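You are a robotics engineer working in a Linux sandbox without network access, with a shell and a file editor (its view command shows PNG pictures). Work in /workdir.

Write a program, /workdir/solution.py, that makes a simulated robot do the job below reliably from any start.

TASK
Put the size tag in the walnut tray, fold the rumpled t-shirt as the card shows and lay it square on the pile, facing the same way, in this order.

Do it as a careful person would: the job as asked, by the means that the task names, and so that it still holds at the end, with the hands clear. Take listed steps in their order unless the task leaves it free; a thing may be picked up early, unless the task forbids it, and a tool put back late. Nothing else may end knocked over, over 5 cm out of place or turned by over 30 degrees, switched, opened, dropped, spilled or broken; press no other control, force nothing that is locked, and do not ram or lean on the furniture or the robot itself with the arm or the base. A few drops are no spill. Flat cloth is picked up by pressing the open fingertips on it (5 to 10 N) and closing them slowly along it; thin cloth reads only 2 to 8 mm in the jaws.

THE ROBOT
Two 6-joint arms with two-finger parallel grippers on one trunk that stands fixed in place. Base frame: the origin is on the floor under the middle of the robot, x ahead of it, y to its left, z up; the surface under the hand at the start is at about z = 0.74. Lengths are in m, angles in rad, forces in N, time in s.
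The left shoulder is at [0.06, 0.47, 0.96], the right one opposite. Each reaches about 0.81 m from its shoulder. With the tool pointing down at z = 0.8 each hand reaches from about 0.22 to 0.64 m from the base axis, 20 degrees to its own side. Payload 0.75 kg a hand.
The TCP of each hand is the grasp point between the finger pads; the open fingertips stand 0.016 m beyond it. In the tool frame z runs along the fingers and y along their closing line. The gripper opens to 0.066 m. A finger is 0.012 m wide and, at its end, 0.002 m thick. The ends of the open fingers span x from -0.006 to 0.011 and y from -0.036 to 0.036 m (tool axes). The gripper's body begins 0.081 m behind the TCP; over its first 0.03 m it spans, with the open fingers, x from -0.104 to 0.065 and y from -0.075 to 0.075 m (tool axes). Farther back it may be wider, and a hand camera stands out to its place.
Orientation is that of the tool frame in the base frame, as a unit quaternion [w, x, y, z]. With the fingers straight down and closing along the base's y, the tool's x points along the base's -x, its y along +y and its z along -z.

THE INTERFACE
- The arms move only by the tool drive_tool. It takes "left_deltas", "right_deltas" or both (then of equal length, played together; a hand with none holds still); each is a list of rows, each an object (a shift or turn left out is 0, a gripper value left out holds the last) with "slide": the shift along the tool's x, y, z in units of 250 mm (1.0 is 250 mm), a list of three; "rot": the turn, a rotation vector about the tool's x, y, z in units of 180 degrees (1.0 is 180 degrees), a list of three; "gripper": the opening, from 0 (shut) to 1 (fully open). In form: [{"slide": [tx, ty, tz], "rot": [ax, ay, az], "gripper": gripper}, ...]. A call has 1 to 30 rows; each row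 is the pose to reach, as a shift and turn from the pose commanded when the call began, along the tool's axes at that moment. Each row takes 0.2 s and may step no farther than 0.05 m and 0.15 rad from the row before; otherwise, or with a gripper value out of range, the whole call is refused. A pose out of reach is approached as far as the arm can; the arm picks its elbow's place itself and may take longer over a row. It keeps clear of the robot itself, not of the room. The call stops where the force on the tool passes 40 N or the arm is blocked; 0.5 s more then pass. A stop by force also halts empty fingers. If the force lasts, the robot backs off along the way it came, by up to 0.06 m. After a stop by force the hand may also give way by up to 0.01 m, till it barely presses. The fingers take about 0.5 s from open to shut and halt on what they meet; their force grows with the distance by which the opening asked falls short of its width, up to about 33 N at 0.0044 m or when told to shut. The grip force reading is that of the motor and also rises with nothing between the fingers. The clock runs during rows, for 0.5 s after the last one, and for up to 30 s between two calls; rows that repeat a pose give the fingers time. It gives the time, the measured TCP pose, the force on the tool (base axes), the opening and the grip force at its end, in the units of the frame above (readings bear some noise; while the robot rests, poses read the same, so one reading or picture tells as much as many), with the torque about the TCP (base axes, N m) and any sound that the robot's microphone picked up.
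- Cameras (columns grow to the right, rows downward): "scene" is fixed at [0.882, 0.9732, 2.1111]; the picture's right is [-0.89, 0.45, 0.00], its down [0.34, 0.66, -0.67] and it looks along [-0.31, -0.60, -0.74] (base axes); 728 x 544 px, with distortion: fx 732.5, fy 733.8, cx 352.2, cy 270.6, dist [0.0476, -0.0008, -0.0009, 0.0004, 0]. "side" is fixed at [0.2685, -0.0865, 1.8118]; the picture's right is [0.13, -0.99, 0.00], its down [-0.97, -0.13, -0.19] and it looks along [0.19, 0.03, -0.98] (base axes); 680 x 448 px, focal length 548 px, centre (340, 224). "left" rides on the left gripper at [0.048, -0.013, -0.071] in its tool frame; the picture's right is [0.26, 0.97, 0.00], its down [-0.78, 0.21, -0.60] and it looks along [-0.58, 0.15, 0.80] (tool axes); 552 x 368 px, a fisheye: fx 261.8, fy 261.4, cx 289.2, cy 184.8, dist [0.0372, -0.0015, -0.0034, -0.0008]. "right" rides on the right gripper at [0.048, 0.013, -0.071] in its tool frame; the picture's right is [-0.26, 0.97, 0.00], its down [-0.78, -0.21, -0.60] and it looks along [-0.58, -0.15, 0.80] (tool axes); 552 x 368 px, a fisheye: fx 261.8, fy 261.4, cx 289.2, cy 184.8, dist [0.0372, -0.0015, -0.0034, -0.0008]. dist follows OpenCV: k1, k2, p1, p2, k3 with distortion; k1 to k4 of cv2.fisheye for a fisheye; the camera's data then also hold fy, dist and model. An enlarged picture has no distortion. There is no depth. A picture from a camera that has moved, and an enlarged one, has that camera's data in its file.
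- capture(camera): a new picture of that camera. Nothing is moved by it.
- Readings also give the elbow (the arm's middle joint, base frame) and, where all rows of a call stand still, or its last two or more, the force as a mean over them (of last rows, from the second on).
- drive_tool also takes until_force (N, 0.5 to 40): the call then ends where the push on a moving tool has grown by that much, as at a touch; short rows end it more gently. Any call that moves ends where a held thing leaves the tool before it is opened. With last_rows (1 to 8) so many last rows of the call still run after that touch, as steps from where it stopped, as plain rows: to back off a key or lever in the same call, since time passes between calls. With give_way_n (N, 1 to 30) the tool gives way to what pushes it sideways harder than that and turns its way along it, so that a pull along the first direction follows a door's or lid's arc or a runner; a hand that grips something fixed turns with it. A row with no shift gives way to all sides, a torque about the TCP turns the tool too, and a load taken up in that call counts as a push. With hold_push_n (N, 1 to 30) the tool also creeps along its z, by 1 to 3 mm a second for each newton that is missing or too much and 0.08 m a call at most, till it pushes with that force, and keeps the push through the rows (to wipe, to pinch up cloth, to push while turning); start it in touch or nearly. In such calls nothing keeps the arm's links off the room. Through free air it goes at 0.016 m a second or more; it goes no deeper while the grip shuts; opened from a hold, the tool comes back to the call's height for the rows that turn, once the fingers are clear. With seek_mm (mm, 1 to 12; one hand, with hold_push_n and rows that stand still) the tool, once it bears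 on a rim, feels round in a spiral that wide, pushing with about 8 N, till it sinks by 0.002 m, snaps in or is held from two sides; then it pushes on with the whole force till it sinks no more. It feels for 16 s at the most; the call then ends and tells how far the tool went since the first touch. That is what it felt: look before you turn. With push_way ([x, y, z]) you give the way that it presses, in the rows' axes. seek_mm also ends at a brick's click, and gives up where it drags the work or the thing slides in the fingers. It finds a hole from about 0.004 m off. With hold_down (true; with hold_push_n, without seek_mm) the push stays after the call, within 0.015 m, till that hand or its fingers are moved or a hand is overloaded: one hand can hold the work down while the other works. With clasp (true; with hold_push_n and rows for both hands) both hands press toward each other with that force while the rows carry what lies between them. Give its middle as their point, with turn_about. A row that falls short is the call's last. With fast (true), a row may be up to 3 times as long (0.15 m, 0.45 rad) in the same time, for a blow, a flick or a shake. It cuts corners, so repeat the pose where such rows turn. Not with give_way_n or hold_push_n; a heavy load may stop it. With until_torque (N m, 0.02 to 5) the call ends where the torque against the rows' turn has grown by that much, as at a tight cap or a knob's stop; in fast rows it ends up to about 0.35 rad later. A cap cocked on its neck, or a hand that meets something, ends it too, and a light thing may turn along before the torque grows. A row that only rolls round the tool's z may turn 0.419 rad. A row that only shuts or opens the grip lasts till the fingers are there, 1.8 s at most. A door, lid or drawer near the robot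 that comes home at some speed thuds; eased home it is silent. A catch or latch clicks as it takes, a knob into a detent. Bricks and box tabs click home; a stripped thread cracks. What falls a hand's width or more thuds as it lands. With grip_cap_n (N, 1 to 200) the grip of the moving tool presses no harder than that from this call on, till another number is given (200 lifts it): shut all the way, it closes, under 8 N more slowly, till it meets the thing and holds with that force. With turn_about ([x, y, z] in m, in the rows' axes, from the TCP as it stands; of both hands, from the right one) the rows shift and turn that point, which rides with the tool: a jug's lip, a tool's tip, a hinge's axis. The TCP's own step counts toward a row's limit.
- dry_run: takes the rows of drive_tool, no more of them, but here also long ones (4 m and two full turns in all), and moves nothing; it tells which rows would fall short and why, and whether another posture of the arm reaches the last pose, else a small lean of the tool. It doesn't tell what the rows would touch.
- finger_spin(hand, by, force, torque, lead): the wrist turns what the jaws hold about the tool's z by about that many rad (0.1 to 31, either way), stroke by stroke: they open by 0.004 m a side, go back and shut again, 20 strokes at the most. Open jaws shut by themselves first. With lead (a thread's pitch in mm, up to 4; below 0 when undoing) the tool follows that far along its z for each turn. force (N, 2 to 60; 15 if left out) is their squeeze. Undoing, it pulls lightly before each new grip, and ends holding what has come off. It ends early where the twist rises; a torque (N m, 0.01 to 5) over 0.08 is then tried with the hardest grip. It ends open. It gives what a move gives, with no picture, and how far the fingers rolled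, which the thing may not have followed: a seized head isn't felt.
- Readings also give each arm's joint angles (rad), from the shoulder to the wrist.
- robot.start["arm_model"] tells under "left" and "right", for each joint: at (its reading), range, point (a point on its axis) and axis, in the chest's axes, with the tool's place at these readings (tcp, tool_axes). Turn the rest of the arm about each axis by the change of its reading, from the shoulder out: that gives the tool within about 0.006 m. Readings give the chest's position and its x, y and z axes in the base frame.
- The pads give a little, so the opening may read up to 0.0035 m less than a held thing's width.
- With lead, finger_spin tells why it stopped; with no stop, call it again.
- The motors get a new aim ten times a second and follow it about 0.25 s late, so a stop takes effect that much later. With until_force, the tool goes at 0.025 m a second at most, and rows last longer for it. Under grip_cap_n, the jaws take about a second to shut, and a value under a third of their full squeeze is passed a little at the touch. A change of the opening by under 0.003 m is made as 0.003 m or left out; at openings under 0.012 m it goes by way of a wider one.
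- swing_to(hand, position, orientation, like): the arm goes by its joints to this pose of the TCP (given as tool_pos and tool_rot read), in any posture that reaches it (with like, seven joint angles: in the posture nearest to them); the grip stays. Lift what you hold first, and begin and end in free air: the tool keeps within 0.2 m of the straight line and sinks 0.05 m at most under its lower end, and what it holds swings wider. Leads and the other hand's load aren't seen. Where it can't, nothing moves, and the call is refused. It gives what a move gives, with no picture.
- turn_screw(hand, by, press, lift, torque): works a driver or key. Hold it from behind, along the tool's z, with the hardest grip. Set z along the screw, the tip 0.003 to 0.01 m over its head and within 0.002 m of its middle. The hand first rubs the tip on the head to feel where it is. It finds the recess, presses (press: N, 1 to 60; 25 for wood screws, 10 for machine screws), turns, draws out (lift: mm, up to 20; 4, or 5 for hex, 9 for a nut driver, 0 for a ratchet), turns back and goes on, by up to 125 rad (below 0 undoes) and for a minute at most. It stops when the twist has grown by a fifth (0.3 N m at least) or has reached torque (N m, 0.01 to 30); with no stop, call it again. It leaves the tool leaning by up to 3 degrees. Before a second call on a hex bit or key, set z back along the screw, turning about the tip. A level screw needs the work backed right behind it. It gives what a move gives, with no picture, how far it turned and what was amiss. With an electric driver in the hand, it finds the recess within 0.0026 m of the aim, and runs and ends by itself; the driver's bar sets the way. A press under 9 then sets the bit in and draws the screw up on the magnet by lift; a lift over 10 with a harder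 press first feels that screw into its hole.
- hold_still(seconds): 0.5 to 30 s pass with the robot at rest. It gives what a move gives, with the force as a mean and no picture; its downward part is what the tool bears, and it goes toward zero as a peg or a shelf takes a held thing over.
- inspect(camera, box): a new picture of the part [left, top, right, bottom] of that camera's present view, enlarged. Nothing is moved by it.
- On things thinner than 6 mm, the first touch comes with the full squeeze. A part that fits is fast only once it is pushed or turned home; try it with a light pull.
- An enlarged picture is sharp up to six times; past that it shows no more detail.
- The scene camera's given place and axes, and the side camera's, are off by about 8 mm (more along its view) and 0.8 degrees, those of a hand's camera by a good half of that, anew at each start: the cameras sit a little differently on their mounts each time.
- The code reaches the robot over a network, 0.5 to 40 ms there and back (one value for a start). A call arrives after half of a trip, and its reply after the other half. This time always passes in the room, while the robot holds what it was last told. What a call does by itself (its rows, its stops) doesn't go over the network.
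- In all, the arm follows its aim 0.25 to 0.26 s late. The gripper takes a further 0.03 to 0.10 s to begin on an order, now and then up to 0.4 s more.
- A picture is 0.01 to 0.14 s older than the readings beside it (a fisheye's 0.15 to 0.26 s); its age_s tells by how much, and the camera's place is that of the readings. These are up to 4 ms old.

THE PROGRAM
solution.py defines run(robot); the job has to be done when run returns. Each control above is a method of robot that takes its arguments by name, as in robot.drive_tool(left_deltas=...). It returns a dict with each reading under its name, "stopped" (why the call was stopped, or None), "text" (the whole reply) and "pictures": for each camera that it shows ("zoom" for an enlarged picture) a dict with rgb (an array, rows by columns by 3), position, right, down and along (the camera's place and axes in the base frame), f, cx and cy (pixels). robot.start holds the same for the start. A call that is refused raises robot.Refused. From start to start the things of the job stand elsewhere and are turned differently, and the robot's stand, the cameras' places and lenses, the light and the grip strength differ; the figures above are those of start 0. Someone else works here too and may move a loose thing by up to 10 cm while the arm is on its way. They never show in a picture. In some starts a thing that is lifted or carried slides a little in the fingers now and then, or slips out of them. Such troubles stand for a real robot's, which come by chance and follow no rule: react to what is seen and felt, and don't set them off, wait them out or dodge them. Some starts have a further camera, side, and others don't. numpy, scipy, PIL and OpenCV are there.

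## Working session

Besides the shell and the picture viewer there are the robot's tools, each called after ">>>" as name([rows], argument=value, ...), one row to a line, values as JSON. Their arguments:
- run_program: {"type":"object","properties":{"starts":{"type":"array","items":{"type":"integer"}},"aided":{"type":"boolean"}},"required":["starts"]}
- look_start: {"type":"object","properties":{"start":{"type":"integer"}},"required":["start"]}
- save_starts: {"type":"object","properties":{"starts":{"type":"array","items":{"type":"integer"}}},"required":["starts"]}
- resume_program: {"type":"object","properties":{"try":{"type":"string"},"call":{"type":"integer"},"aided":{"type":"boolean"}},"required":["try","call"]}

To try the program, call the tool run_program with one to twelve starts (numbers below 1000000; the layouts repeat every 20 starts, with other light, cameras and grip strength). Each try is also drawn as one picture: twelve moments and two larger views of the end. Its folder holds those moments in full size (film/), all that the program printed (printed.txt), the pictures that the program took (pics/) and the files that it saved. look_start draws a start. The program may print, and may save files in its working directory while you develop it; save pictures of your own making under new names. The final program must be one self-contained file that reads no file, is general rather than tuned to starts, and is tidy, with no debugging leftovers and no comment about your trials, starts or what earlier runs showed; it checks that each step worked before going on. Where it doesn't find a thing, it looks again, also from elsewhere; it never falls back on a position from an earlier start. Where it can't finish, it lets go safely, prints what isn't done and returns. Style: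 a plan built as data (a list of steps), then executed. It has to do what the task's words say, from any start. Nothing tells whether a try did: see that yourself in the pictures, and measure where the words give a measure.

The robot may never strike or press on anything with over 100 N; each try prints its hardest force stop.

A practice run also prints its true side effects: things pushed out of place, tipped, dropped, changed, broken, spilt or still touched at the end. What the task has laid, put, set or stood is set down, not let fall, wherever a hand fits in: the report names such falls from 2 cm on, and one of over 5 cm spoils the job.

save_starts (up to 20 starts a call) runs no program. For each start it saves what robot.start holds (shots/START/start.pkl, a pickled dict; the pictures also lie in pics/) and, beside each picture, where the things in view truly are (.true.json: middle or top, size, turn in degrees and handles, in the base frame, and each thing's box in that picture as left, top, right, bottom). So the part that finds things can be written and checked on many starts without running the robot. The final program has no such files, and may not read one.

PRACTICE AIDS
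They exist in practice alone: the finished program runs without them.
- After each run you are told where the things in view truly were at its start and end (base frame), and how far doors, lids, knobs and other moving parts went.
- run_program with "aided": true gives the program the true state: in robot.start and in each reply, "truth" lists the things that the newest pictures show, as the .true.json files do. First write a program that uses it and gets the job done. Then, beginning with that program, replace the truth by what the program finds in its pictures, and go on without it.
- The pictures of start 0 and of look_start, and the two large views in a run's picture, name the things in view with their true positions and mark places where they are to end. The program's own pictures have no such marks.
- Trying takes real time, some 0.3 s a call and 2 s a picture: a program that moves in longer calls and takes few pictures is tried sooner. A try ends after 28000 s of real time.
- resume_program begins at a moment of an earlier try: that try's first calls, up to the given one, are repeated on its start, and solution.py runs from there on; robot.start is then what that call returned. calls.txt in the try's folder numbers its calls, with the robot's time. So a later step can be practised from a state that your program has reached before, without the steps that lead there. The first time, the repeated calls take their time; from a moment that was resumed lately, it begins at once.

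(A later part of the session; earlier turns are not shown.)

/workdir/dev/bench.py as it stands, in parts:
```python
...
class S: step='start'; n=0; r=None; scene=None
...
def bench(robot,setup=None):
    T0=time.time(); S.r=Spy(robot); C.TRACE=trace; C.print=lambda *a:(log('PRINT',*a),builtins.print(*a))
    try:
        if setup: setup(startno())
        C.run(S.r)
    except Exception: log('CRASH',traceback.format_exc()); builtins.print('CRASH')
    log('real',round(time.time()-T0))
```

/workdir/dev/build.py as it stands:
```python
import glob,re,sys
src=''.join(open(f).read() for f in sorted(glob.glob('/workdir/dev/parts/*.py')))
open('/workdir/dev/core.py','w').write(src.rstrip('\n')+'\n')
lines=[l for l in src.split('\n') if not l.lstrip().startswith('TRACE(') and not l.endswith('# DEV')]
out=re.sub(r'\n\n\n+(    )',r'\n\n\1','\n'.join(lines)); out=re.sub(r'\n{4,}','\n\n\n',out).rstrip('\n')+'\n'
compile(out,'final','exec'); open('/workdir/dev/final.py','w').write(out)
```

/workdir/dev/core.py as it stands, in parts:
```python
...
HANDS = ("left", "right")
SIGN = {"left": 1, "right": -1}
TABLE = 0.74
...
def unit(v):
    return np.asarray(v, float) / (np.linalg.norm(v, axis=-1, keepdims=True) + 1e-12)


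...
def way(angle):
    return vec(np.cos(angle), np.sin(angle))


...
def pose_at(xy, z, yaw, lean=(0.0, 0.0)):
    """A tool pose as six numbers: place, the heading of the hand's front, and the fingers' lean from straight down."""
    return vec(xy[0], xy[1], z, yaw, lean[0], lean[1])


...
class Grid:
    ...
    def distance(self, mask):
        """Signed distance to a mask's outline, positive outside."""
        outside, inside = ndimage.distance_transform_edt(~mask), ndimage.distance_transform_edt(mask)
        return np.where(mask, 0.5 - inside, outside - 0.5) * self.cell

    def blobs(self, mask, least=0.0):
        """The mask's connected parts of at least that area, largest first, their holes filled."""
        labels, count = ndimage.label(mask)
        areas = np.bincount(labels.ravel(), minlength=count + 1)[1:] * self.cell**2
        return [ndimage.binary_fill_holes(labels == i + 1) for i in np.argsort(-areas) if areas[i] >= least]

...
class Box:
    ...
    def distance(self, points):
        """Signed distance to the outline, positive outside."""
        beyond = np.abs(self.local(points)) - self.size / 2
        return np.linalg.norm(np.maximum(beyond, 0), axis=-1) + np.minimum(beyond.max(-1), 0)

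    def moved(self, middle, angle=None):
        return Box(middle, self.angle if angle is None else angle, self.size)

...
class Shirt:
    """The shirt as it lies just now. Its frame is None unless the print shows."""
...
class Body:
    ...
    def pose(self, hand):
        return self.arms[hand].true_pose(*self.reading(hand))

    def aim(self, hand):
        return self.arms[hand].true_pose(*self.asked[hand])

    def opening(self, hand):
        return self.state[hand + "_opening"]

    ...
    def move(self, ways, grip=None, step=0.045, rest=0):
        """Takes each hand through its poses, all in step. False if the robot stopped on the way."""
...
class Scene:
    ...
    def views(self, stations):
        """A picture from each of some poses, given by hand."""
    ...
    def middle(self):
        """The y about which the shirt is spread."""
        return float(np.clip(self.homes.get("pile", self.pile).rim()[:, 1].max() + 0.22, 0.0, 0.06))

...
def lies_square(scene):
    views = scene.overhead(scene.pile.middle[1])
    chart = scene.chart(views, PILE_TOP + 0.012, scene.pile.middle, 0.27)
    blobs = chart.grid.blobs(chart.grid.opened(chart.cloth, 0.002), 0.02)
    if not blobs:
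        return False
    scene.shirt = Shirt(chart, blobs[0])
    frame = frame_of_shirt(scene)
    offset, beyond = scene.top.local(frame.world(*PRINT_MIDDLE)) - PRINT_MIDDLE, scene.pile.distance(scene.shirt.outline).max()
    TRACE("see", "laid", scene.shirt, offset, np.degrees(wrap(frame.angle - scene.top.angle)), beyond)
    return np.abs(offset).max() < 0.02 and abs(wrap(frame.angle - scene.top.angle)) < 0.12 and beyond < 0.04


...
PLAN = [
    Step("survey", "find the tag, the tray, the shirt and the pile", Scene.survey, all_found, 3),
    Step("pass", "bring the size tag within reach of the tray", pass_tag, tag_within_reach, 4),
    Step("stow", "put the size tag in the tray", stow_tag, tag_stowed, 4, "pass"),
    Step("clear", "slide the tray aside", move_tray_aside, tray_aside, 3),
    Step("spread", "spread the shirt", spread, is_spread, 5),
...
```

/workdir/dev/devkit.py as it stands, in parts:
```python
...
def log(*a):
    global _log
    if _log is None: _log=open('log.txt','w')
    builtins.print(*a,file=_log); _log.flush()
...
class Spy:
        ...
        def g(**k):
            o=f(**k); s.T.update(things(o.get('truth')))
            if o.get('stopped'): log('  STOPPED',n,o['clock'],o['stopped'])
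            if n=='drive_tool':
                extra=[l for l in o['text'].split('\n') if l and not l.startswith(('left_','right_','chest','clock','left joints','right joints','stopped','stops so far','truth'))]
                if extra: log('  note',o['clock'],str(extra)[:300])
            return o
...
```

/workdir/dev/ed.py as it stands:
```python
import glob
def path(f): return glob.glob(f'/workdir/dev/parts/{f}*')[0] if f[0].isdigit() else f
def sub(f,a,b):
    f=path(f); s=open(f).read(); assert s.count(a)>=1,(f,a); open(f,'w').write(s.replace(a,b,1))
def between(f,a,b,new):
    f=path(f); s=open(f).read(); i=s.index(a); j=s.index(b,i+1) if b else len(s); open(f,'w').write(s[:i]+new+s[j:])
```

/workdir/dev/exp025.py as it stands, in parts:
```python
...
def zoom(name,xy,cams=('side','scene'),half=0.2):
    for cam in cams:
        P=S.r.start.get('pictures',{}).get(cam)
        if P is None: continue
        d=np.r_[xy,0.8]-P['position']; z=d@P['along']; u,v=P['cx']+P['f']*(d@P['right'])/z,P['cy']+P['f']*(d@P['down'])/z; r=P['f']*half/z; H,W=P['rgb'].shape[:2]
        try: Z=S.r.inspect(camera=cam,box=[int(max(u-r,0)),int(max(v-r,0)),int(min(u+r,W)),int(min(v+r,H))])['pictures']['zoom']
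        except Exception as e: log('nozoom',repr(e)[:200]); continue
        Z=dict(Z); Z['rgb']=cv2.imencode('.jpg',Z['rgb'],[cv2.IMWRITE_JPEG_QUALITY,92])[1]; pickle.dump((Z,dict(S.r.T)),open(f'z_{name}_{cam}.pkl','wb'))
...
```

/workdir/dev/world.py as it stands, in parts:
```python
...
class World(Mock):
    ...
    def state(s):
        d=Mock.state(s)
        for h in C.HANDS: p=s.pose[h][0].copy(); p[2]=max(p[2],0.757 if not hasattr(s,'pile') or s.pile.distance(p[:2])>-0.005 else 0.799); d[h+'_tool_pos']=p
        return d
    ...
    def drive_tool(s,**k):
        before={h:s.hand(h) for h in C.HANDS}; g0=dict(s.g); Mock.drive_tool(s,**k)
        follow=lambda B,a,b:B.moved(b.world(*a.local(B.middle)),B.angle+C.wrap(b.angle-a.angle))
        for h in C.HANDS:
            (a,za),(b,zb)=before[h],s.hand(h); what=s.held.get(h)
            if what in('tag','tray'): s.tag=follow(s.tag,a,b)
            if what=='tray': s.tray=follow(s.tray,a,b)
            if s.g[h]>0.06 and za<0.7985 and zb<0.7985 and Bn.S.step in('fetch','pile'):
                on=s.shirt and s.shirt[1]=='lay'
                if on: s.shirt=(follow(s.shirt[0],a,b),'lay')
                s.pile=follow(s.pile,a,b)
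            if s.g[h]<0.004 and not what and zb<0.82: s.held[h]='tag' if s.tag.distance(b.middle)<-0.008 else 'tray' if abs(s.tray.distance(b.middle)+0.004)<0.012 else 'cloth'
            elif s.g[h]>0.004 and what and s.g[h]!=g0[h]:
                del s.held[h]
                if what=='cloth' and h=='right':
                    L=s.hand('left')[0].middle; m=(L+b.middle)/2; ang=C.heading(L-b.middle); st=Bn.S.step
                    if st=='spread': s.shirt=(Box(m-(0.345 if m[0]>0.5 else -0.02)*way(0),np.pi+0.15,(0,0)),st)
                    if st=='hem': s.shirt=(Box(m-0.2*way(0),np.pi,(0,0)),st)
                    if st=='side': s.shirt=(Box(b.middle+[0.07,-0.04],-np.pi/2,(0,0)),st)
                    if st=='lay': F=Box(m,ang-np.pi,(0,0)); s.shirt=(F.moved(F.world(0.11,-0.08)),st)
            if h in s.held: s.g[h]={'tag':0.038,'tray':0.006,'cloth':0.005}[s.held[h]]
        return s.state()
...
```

```bash
cd /workdir/dev; cat > /tmp/e1.py <<'EOF'
from ed import *
sub('70','''    if not blobs:
        return False
    scene.shirt = Shirt(chart, blobs[0])''','''    if not blobs or scene.top is None:
        return False
    scene.shirt = Shirt(chart, blobs[0])''')
sub('world.py',"if s.g[h]>0.06 and za<0.7985 and zb<0.7985 and Bn.S.step in('fetch','pile'):","if s.g[h]>0.06 and za<0.775 and zb<0.775 and Bn.S.step in('fetch','pile') and s.pile.distance(a.middle)<0.06 and a.middle@(b.middle-a.middle)<s.pile.middle@(b.middle-a.middle) and np.linalg.norm(b.middle-a.middle)>0.03:")
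sub('world.py',"                on=s.shirt and","                a=a.moved(a.middle+0.04*C.unit(a.middle*0+s.pile.middle-a.middle))\n                on=s.shirt and")
sub('world.py',"0.757 if not hasattr(s,'pile') or s.pile.distance(p[:2])>-0.005 else 0.799","0.757")
EOF
PYTHONPATH=. python3 /tmp/e1.py; python3 build.py
cat > exp026.py <<'EOF'
import sys; sys.path.insert(0,'/workdir/dev')
import numpy as np, core as C, cv2, pickle
from core import *
from bench import bench, S, log
from exp025 import zoom
ARC=[(-0.077,0.166),(-0.017,0.116),(0.031,0.066),(0.068,0.028)]
def course(kind,a,b,c):
    """rows of (w left, w right, height)"""
    if kind==1: return [(a+0.09,a+0.09,0.36),(a+0.07,a+0.07,0.31),(a,a,0.245),(-0.107,-0.107,0.171)]
    return [(0.085,0.085,0.36),(0.07,0.07,0.31),(0.005,0.005,0.245),(-0.03,-0.03,b),(a,a+c,b),(a/2-0.053,a/2-0.053+c/2,0.171)]
def setup(k):
    rng=np.random.default_rng(k); old=C.drape
    L=lambda a,b,n:rng.permutation(np.linspace(a,b,n))+rng.uniform(-0.003,0.003,n)
    V=[(1,td,0,0) for td in L(-0.06,-0.04,2)]+[(2,*p) for p in zip(L(-0.135,-0.09,4),L(0.185,0.22,4),L(-0.03,0,4))]
    V=[V[i] for i in rng.permutation(6)]+[(2,-0.115,0.205,-0.015)]
    def drape(body,end,line,toward,crs,z=TABLE,**kw):
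        if crs is not C.LAST_FOLD: return old(body,end,line,toward,crs,z,**kw)
        ok=old(body,end,line,toward,[(0.0,0.36)],z,**kw)
        span={h:SIGN[h]*(np.linalg.norm(body.aim('left')[:2]-body.aim('right')[:2])/2) for h in HANDS}; mid=end-0.068*toward
        P=lambda rows:{h:[pose_at(mid+r[i]*toward+span[h]*way(line),z+r[2],yaw[h]) for r in rows] for i,h in enumerate(HANDS)}
        yaw={h:body.aim(h)[3] for h in HANDS}
        for i,p in enumerate(V):
            rows=course(*p)
            try:
                body.move(P(([(0.068,0.068,0.08),(0.02,0.02,0.2),(0.04,0.04,0.375)] if i else [])+rows[:1]),step=0.04,rest=3); zoom(f'hang{i+1}',mid,('side',) if i else ('side','scene'))
                ok=body.move(P(rows[1:]),step=0.022); zoom(f'turn{i+1}',mid,('side',) if i else ('side','scene')); at_turn={h:body.pose(h) for h in HANDS}
                ok=body.move(P([(w,w,h) for w,h in ARC]),step=0.035)
            except Failed as e: log('FAILED',e); continue
            log('variant',i+1,*np.round(p,4),ok,*[body.opening(h) for h in HANDS],body.state['clock'],at_turn); zoom(f'lay{i+1}',mid,('side',) if i%3 else ('side','scene'))
        return ok
    C.drape=drape
    oldpush=C.push_pile
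    def push(scene,goal,least):
        S.z=getattr(S,'z',0)+1
        if least>0: zoom(f'before{S.z}',scene.pile.middle,('side',))
        oldpush(scene,goal,least)
    C.push_pile=push
    oldpark=C.park
    def park(scene): oldpark(scene); scene.views([{'right':pose_at((0.33,-0.1),1.05,0.3)}]); zoom('end',scene.pile.middle)
    C.PLAN[-1]=C.PLAN[-1]._replace(action=park)
def run(robot): bench(robot,setup)
EOF
(EXP=exp026 OMP_NUM_THREADS=1 python3 world.py 4 9 0 &  EXP=exp026 OMP_NUM_THREADS=1 python3 world.py 18 16 11; wait); grep -E "FAILED|variant|PRINT" /tmp/world_start9/log.txt | cut -c1-250
```

```text
The job is done.
18 t 341 cpu 64 survey pass stow clear spread hem side fetch! fetch lay pile! pile tray park | off [-1. 14.] [0. 0.]
The job is done.
16 t 308 cpu 54 survey pass stow clear spread hem side fetch lay pile tray park | off [-0. -3.] [-0. -0.]
The job is done.
11 t 289 cpu 57 survey pass stow clear spread hem side fetch! fetch lay pile tray park | off [-13.  -2.] [0. 0.]
The job is done.
4 t 319 cpu 61 survey pass stow clear spread hem side fetch! fetch lay pile tray park | off [ 0. -0.] [0. 0.]
The job is done.
9 t 290 cpu 57 survey pass stow clear spread hem side fetch! fetch lay pile tray park | off [ 0. -0.] [0. 0.]
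The job is done.
0 t 343 cpu 62 survey pass stow clear spread hem side fetch! fetch lay pile! pile tray park | off [-10.   7.] [-0. -0.]
variant 1 1.0 -0.0613 0.0 0.0 True 0.005 0.005 181.8 {'left': array([ 0.2857, -0.1926,  0.953 , -0.2899,  0.2373, -0.6177]), 'right': array([ 0.4495, -0.2432,  0.953 ,  2.6775, -0.0573,  0.0177])}
variant 2 1.0 -0.0394 0.0 0.0 True 0.005 0.005 193.3 {'left': array([ 0.2857, -0.1926,  0.953 , -0.2899,  0.2373, -0.6177]), 'right': array([ 0.4495, -0.2432,  0.953 ,  2.6775, -0.0573,  0.0177])}
variant 3 2.0 -0.0887 0.1966 0.0017 True 0.005 0.005 205.2 {'left': array([ 0.2885, -0.1833,  0.953 , -0.2899,  0.2974, -0.5574]), 'right': array([ 0.4526, -0.2332,  0.953 ,  2.6775, -0.0574,  0.0174])}
variant 4 2.0 -0.1175 0.2174 -0.0211 True 0.005 0.005 217.9 {'left': array([ 0.2843, -0.1971,  0.953 , -0.2899,  0.18  , -0.66  ]), 'right': array([ 0.445 , -0.2578,  0.953 ,  2.6775,  0.    ,  0.    ])}
variant 5 2.0 -0.1025 0.187 -0.0312 True 0.005 0.005 230.4 {'left': array([ 0.2865, -0.1899,  0.953 , -0.2899,  0.12  , -0.66  ]), 'right': array([ 0.4457, -0.2555,  0.953 ,  2.6775,  0.    , -0.    ])}
variant 6 2.0 -0.1328 0.2054 -0.0088 True 0.005 0.005 243.3 {'left': array([ 0.282 , -0.2044,  0.953 , -0.2899,  0.3   , -0.66  ]), 'right': array([ 0.4445, -0.2593,  0.953 ,  2.6775,  0.    , -0.    ])}
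variant 7 2.0 -0.115 0.205 -0.015 True 0.005 0.005 256.0 {'left': array([ 0.2847, -0.1959,  0.953 , -0.2899,  0.18  , -0.66  ]), 'right': array([ 0.4463, -0.2537,  0.953 ,  2.6775,  0.    , -0.    ])}
PRINT The job is done.
```

```bash
cd /workdir/dev; cp core.py core_026.py; cp exp026.py ../solution.py
```

```text
(no output)
```

>>> run_program(starts=[140,142,144,145,148,149,150,151,156,157,158,159], aided=true)

```text
start 140: the program ran to its end; ended at 505 s after 303 calls; force stops 0; side effects: none; picture: runs/026_start140/film.png
truly, at the start (base frame, m): size tag middle [0.476, -0.416, 0.791], turned -61.0 degrees; walnut tray top [0.371, 0.249, 0.745], turned -74.0 degrees; rumpled green t-shirt middle [0.363, 0.039, 0.773], its own corners (two of the hem, then the upper outer ends) [[0.317, -0.043, 0.742], [0.282, 0.13, 0.745], [0.353, 0.107, 0.741], [0.368, 0.018, 0.741]], the middle of its top edge [0.375, 0.106, 0.742], 18% lying open; walnut tray middle [0.371, 0.249, 0.751], turned -74.0 degrees; folded green t-shirt middle [0.501, -0.411, 0.771], turned -66.0 degrees; folded green t-shirt middle [0.508, -0.404, 0.75], turned -68.0 degrees
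truly, at the end (base frame, m): size tag middle [0.369, 0.254, 0.754], turned 106.0 degrees; walnut tray top [0.368, 0.251, 0.745], turned -74.0 degrees; rumpled green t-shirt middle [0.487, -0.426, 0.796], its own corners (two of the hem, then the upper outer ends) [[0.564, -0.381, 0.783], [0.526, -0.4, 0.79], [0.519, -0.383, 0.783], [0.527, -0.436, 0.794]], the middle of its top edge [0.602, -0.383, 0.786], 30% lying open; walnut tray middle [0.368, 0.251, 0.751], turned -74.0 degrees
After trying to bring the pile within reach of both hands: the pile is not to be seen.
After trying to bring the pile within reach of both hands: the pile is not to be seen.
Not done: bring the pile within reach of both hands.

start 142: the program ran to its end; ended at 493 s after 329 calls; force stops 0; side effects: none; picture: runs/026_start142/film.png
truly, at the start (base frame, m): size tag middle [0.398, -0.316, 0.791], turned -54.0 degrees; walnut tray top [0.437, 0.401, 0.745], turned -106.0 degrees; rumpled green t-shirt middle [0.441, 0.088, 0.773], its own corners (two of the hem, then the upper outer ends) [[0.366, 0.03, 0.742], [0.401, 0.203, 0.745], [0.457, 0.155, 0.741], [0.437, 0.067, 0.741]], the middle of its top edge [0.477, 0.145, 0.742], 18% lying open; folded green t-shirt middle [0.421, -0.307, 0.771], turned -59.0 degrees; folded green t-shirt middle [0.427, -0.302, 0.75], turned -61.0 degrees; walnut tray middle [0.437, 0.401, 0.751], turned -106.0 degrees
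truly, at the end (base frame, m): size tag middle [0.429, 0.398, 0.754], turned -18.0 degrees; walnut tray top [0.437, 0.401, 0.745], turned -106.0 degrees; rumpled green t-shirt middle [0.417, -0.325, 0.795], its own corners (two of the hem, then the upper outer ends) [[0.486, -0.304, 0.793], [0.413, -0.343, 0.787], [0.437, -0.276, 0.783], [0.459, -0.355, 0.803]], the middle of its top edge [0.526, -0.242, 0.791], 32% lying open; walnut tray middle [0.437, 0.401, 0.751], turned -106.0 degrees; folded green t-shirt middle [0.405, -0.318, 0.771], turned -68.0 degrees; folded green t-shirt middle [0.412, -0.315, 0.75], turned -66.0 degrees
Trying to put the size tag in the tray: the size tag was missed.
After trying to put the tray back in its place: the tray is not to be seen.
After trying to put the tray back in its place: the tray is not to be seen.
After trying to put the tray back in its place: the tray is not to be seen.
Not done: fold the other side in and lay the shirt square on the pile; put the tray back in its place.

start 144: the program ran to its end; ended at 430 s after 248 calls; force stops 0; side effects: none; picture: runs/026_start144/film.png
truly, at the start (base frame, m): size tag middle [0.543, -0.336, 0.791], turned -91.0 degrees; walnut tray top [0.498, 0.335, 0.745], turned -127.0 degrees; rumpled green t-shirt middle [0.562, 0.096, 0.773], its own corners (two of the hem, then the upper outer ends) [[0.5, 0.025, 0.742], [0.501, 0.202, 0.745], [0.566, 0.165, 0.741], [0.562, 0.075, 0.741]], the middle of its top edge [0.587, 0.159, 0.742], 19% lying open; walnut tray middle [0.498, 0.335, 0.751], turned -127.0 degrees
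truly, at the end (base frame, m): size tag middle [0.493, 0.345, 0.754], turned 143.0 degrees; walnut tray top [0.496, 0.343, 0.745], turned -126.0 degrees; rumpled green t-shirt middle [0.525, -0.349, 0.788], its own corners (two of the hem, then the upper outer ends) [[0.499, -0.415, 0.787], [0.457, -0.329, 0.772], [0.563, -0.323, 0.783], [0.575, -0.384, 0.793]], the middle of its top edge [0.675, -0.353, 0.783], 35% lying open; walnut tray middle [0.496, 0.343, 0.751], turned -126.0 degrees; folded green t-shirt middle [0.573, -0.331, 0.771], turned -103.0 degrees; folded green t-shirt middle [0.576, -0.34, 0.75], turned -104.0 degrees
Not done: fold the other side in and lay the shirt square on the pile.

start 145: the program ran to its end; ended at 432 s after 285 calls; force stops 1, the hardest at 40 N; side effects: shirt pile was pushed out of place; picture: runs/026_start145/film.png
truly, at the start (base frame, m): size tag middle [0.429, -0.423, 0.791], turned -105.0 degrees; walnut tray top [0.339, 0.183, 0.745], turned -120.0 degrees; rumpled green t-shirt middle [0.489, -0.126, 0.773], its own corners (two of the hem, then the upper outer ends) [[0.433, -0.202, 0.742], [0.42, -0.026, 0.745], [0.488, -0.057, 0.741], [0.491, -0.147, 0.741]], the middle of its top edge [0.509, -0.062, 0.742], 18% lying open; walnut tray middle [0.339, 0.183, 0.751], turned -120.0 degrees; folded green t-shirt middle [0.45, -0.436, 0.771], turned -109.0 degrees; folded green t-shirt middle [0.46, -0.434, 0.75], turned -112.0 degrees
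truly, at the end (base frame, m): size tag middle [0.332, 0.185, 0.754], turned -118.0 degrees; walnut tray top [0.334, 0.186, 0.745], turned -120.0 degrees; rumpled green t-shirt middle [0.447, -0.295, 0.756], its own corners (two of the hem, then the upper outer ends) [[0.396, -0.347, 0.742], [0.354, -0.195, 0.741], [0.431, -0.198, 0.741], [0.467, -0.407, 0.747]], the middle of its top edge [0.347, -0.311, 0.782], 31% lying open; walnut tray middle [0.334, 0.186, 0.751], turned -120.0 degrees
After trying to bring the pile within reach of both hands: the pile is not to be seen.
Trying to fold the other side in and lay the shirt square on the pile: the pile is not to be seen.
After trying to put the pile back in its place: the pile is not to be seen.
After trying to put the pile back in its place: the pile is not to be seen.
Not done: bring the pile within reach of both hands; fold the other side in and lay the shirt square on the pile; put the pile back in its place.

start 148: the program ran to its end; ended at 778 s after 598 calls; force stops 0; side effects: shirt pile was pushed out of place; shirt tag was dropped, not set down; picture: runs/026_start148/film.png
truly, at the start (base frame, m): size tag middle [0.501, -0.35, 0.791], turned -86.0 degrees; walnut tray top [0.351, 0.353, 0.745], turned -79.0 degrees; rumpled green t-shirt middle [0.443, 0.085, 0.773], its own corners (two of the hem, then the upper outer ends) [[0.364, 0.033, 0.742], [0.412, 0.203, 0.745], [0.465, 0.15, 0.741], [0.437, 0.064, 0.741]], the middle of its top edge [0.484, 0.139, 0.742], 18% lying open; walnut tray middle [0.351, 0.353, 0.751], turned -79.0 degrees; folded green t-shirt middle [0.525, -0.356, 0.771], turned -91.0 degrees; folded green t-shirt middle [0.536, -0.354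, 0.75], turned -94.0 degrees
truly, at the end (base frame, m): size tag middle [0.496, -0.206, 0.791], turned -93.0 degrees; walnut tray top [0.352, 0.358, 0.745], turned -79.0 degrees; rumpled green t-shirt middle [0.505, -0.209, 0.811], its own corners (two of the hem, then the upper outer ends) [[0.502, -0.209, 0.811], [0.47, -0.146, 0.783], [0.519, -0.179, 0.783], [0.542, -0.238, 0.821]], the middle of its top edge [0.634, -0.208, 0.785], 23% lying open; walnut tray middle [0.352, 0.358, 0.751], turned -79.0 degrees; folded green t-shirt middle [0.526, -0.214, 0.771], turned -89.0 degrees; folded green t-shirt middle [0.529, -0.215, 0.75], turned -89.0 degrees
After trying to bring the size tag within reach of the tray: the tray is not to be seen.
After trying to bring the size tag within reach of the tray: the tray is not to be seen.
After trying to bring the size tag within reach of the tray: the tray is not to be seen.
After trying to bring the size tag within reach of the tray: the tray is not to be seen.
Trying to put the size tag in the tray: the size tag was missed.
After trying to put the size tag in the tray: the tray is not to be seen.
After trying to bring the size tag within reach of the tray: the tray is not to be seen.
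Trying to put the size tag in the tray: the size tag was missed.
After trying to put the size tag in the tray: the tray is not to be seen.
After trying to bring the size tag within reach of the tray: the tray is not to be seen.
Trying to put the size tag in the tray: the size tag was missed.
After trying to put the size tag in the tray: the tray is not to be seen.
After trying to bring the size tag within reach of the tray: the tray is not to be seen.
Trying to put the size tag in the tray: the size tag was missed.
After trying to put the size tag in the tray: the tray is not to be seen.
Trying to put the pile back in its place: the pile lies out of reach.
Trying to put the pile back in its place: the pile lies out of reach.
Trying to put the pile back in its place: the pile lies out of reach.
Trying to put the pile back in its place: the pile lies out of reach.
Not done: bring the size tag within reach of the tray; put the size tag in the tray; fold the other side in and lay the shirt square on the pile; put the pile back in its place.

start 149: the program ran to its end; ended at 444 s after 263 calls; force stops 0; side effects: none; picture: runs/026_start149/film.png
truly, at the start (base frame, m): size tag middle [0.524, -0.396, 0.791], turned -105.0 degrees; walnut tray top [0.559, 0.411, 0.745], turned -56.0 degrees; rumpled green t-shirt middle [0.578, 0.055, 0.773], its own corners (two of the hem, then the upper outer ends) [[0.523, -0.022, 0.742], [0.508, 0.155, 0.745], [0.576, 0.124, 0.741], [0.58, 0.034, 0.741]], the middle of its top edge [0.598, 0.12, 0.742], 18% lying open; folded green t-shirt middle [0.546, -0.409, 0.771], turned -110.0 degrees
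truly, at the end (base frame, m): size tag middle [0.553, 0.407, 0.754], turned -145.0 degrees; walnut tray top [0.558, 0.412, 0.745], turned -56.0 degrees; rumpled green t-shirt middle [0.522, -0.409, 0.793], its own corners (two of the hem, then the upper outer ends) [[0.612, -0.433, 0.784], [0.575, -0.462, 0.783], [0.528, -0.381, 0.783], [0.536, -0.462, 0.791]], the middle of its top edge [0.626, -0.467, 0.784], 30% lying open; walnut tray middle [0.558, 0.412, 0.751], turned -56.0 degrees
The job is done.

start 150: the program ran to its end; ended at 494 s after 282 calls; force stops 1, the hardest at 40 N; side effects: none; picture: runs/026_start150/film.png
truly, at the start (base frame, m): size tag middle [0.53, -0.365, 0.791], turned -96.0 degrees; walnut tray top [0.402, 0.24, 0.745], turned -79.0 degrees; rumpled green t-shirt middle [0.545, -0.029, 0.773], its own corners (two of the hem, then the upper outer ends) [[0.492, -0.108, 0.742], [0.47, 0.067, 0.745], [0.54, 0.039, 0.741], [0.548, -0.051, 0.741]], the middle of its top edge [0.562, 0.036, 0.742], 18% lying open; walnut tray middle [0.402, 0.24, 0.751], turned -79.0 degrees; folded green t-shirt middle [0.553, -0.374, 0.771], turned -101.0 degrees; folded green t-shirt middle [0.563, -0.377, 0.75], turned -103.0 degrees
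truly, at the end (base frame, m): size tag middle [0.4, 0.249, 0.754], turned -81.0 degrees; walnut tray top [0.399, 0.244, 0.745], turned -79.0 degrees; rumpled green t-shirt middle [0.54, -0.387, 0.795], its own corners (two of the hem, then the upper outer ends) [[0.634, -0.37, 0.783], [0.563, -0.397, 0.788], [0.555, -0.366, 0.783], [0.572, -0.428, 0.795]], the middle of its top edge [0.667, -0.376, 0.789], 30% lying open; walnut tray middle [0.399, 0.244, 0.751], turned -79.0 degrees; folded green t-shirt middle [0.557, -0.377, 0.771], turned -89.0 degrees
The job is done.

start 151: the program ran to its end; ended at 446 s after 248 calls; force stops 2, the hardest at 40 N; side effects: none; picture: runs/026_start151/film.png
truly, at the start (base frame, m): size tag middle [0.372, -0.327, 0.791], turned -113.0 degrees; walnut tray top [0.424, 0.411, 0.745], turned -88.0 degrees; rumpled green t-shirt middle [0.397, 0.12, 0.773], its own corners (two of the hem, then the upper outer ends) [[0.319, 0.065, 0.742], [0.363, 0.237, 0.745], [0.417, 0.185, 0.741], [0.392, 0.099, 0.741]], the middle of its top edge [0.436, 0.174, 0.742], 18% lying open; walnut tray middle [0.424, 0.411, 0.751], turned -88.0 degrees; folded green t-shirt middle [0.391, -0.343, 0.771], turned -117.0 degrees; folded green t-shirt middle [0.4, -0.34, 0.75], turned -120.0 degrees
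truly, at the end (base frame, m): size tag middle [0.418, 0.408, 0.754], turned -178.0 degrees; walnut tray top [0.424, 0.411, 0.745], turned -88.0 degrees; rumpled green t-shirt middle [0.377, -0.345, 0.792], its own corners (two of the hem, then the upper outer ends) [[0.496, -0.344, 0.784], [0.466, -0.417, 0.771], [0.415, -0.327, 0.783], [0.358, -0.401, 0.792]], the middle of its top edge [0.478, -0.37, 0.793], 29% lying open; walnut tray middle [0.424, 0.411, 0.751], turned -88.0 degrees; folded green t-shirt middle [0.371, -0.333, 0.771], turned -118.0 degrees; folded green t-shirt middle [0.377, -0.329, 0.75], turned -118.0 degrees
The job is done.

start 156: the program ran to its end; ended at 577 s after 361 calls; force stops 1, the hardest at 40 N; side effects: none; picture: runs/026_start156/film.png
truly, at the start (base frame, m): size tag middle [0.379, -0.529, 0.791], turned -82.0 degrees; walnut tray top [0.451, 0.214, 0.745], turned -74.0 degrees; rumpled green t-shirt middle [0.516, -0.103, 0.773], its own corners (two of the hem, then the upper outer ends) [[0.48, -0.19, 0.742], [0.425, -0.022, 0.745], [0.498, -0.036, 0.741], [0.523, -0.123, 0.741]], the middle of its top edge [0.52, -0.035, 0.742], 18% lying open; walnut tray middle [0.451, 0.214, 0.751], turned -74.0 degrees; folded green t-shirt middle [0.404, -0.533, 0.771], turned -87.0 degrees; folded green t-shirt middle [0.415, -0.527, 0.75], turned -89.0 degrees
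truly, at the end (base frame, m): size tag middle [0.442, 0.218, 0.754], turned -72.0 degrees; walnut tray top [0.443, 0.22, 0.745], turned -73.0 degrees; rumpled green t-shirt middle [0.259, -0.543, 0.742], its own corners (two of the hem, then the upper outer ends) [[0.207, -0.523, 0.586], [0.215, -0.545, 0.597], [0.328, -0.494, 0.783], [0.346, -0.604, 0.788]], the middle of its top edge [0.408, -0.559, 0.783], 28% lying open; walnut tray middle [0.443, 0.22, 0.751], turned -73.0 degrees
After trying to put the pile back in its place: the pile is not to be seen.
After trying to put the pile back in its place: the pile is not to be seen.
After trying to put the pile back in its place: the pile is not to be seen.
After trying to put the pile back in its place: the pile is not to be seen.
Not done: fold the other side in and lay the shirt square on the pile; put the pile back in its place.

start 157: the program ran to its end; ended at 718 s after 384 calls; force stops 1, the hardest at 40 N; side effects: none; picture: runs/026_start157/film.png
truly, at the start (base frame, m): size tag middle [0.47, -0.451, 0.791], turned -99.0 degrees; walnut tray top [0.367, 0.094, 0.745], turned -105.0 degrees; rumpled green t-shirt middle [0.552, -0.068, 0.773], its own corners (two of the hem, then the upper outer ends) [[0.522, -0.158, 0.742], [0.456, 0.006, 0.745], [0.53, -0.003, 0.741], [0.561, -0.088, 0.741]], the middle of its top edge [0.552, -0.001, 0.742], 19% lying open; walnut tray middle [0.367, 0.094, 0.751], turned -105.0 degrees; folded green t-shirt middle [0.493, -0.462, 0.771], turned -103.0 degrees; folded green t-shirt middle [0.502, -0.463, 0.75], turned -106.0 degrees
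truly, at the end (base frame, m): size tag middle [0.371, 0.108, 0.754], turned -105.0 degrees; walnut tray top [0.367, 0.1, 0.745], turned -105.0 degrees; rumpled green t-shirt middle [0.475, -0.474, 0.794], its own corners (two of the hem, then the upper outer ends) [[0.555, -0.512, 0.783], [0.504, -0.484, 0.783], [0.483, -0.463, 0.783], [0.486, -0.519, 0.797]], the middle of its top edge [0.604, -0.487, 0.79], 31% lying open; walnut tray middle [0.367, 0.1, 0.751], turned -105.0 degrees
After trying to spread the shirt: the shirt's print doesn't show.
After trying to spread the shirt: the shirt's print doesn't show.
Not done: fold the other side in and lay the shirt square on the pile.

start 158: the program ran to its end; ended at 468 s after 265 calls; force stops 3, the hardest at 40 N; side effects: none; picture: runs/026_start158/film.png
truly, at the start (base frame, m): size tag middle [0.459, -0.404, 0.791], turned -115.0 degrees; walnut tray top [0.346, 0.252, 0.745], turned -102.0 degrees; rumpled green t-shirt middle [0.386, -0.077, 0.773], its own corners (two of the hem, then the upper outer ends) [[0.356, -0.167, 0.742], [0.29, -0.003, 0.745], [0.364, -0.012, 0.741], [0.395, -0.097, 0.741]], the middle of its top edge [0.386, -0.01, 0.742], 18% lying open; walnut tray middle [0.346, 0.252, 0.751], turned -102.0 degrees; folded green t-shirt middle [0.478, -0.421, 0.771], turned -120.0 degrees; folded green t-shirt middle [0.486, -0.418, 0.75], turned -123.0 degrees
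truly, at the end (base frame, m): size tag middle [0.338, 0.255, 0.754], turned 165.0 degrees; walnut tray top [0.343, 0.256, 0.745], turned -103.0 degrees; rumpled green t-shirt middle [0.469, -0.434, 0.793], its own corners (two of the hem, then the upper outer ends) [[0.561, -0.454, 0.785], [0.546, -0.491, 0.783], [0.478, -0.404, 0.783], [0.486, -0.504, 0.796]], the middle of its top edge [0.581, -0.448, 0.789], 27% lying open; walnut tray middle [0.343, 0.256, 0.751], turned -103.0 degrees
The job is done.

start 159: the program ran to its end; ended at 439 s after 254 calls; force stops 1, the hardest at 40 N; side effects: none; picture: runs/026_start159/film.png
truly, at the start (base frame, m): size tag middle [0.489, -0.399, 0.791], turned -88.0 degrees; walnut tray top [0.429, 0.316, 0.745], turned -91.0 degrees; rumpled green t-shirt middle [0.527, -0.002, 0.773], its own corners (two of the hem, then the upper outer ends) [[0.48, -0.084, 0.742], [0.447, 0.09, 0.745], [0.518, 0.066, 0.741], [0.531, -0.023, 0.741]], the middle of its top edge [0.54, 0.064, 0.742], 18% lying open; walnut tray middle [0.429, 0.316, 0.751], turned -91.0 degrees
truly, at the end (base frame, m): size tag middle [0.425, 0.323, 0.754], turned -3.0 degrees; walnut tray top [0.426, 0.319, 0.745], turned -94.0 degrees; rumpled green t-shirt middle [0.505, -0.407, 0.797], its own corners (two of the hem, then the upper outer ends) [[0.564, -0.383, 0.794], [0.562, -0.397, 0.788], [0.551, -0.374, 0.783], [0.536, -0.448, 0.807]], the middle of its top edge [0.635, -0.392, 0.788], 29% lying open; walnut tray middle [0.426, 0.319, 0.751], turned -94.0 degrees; folded green t-shirt middle [0.514, -0.404, 0.771], turned -93.0 degrees
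The job is done.
```

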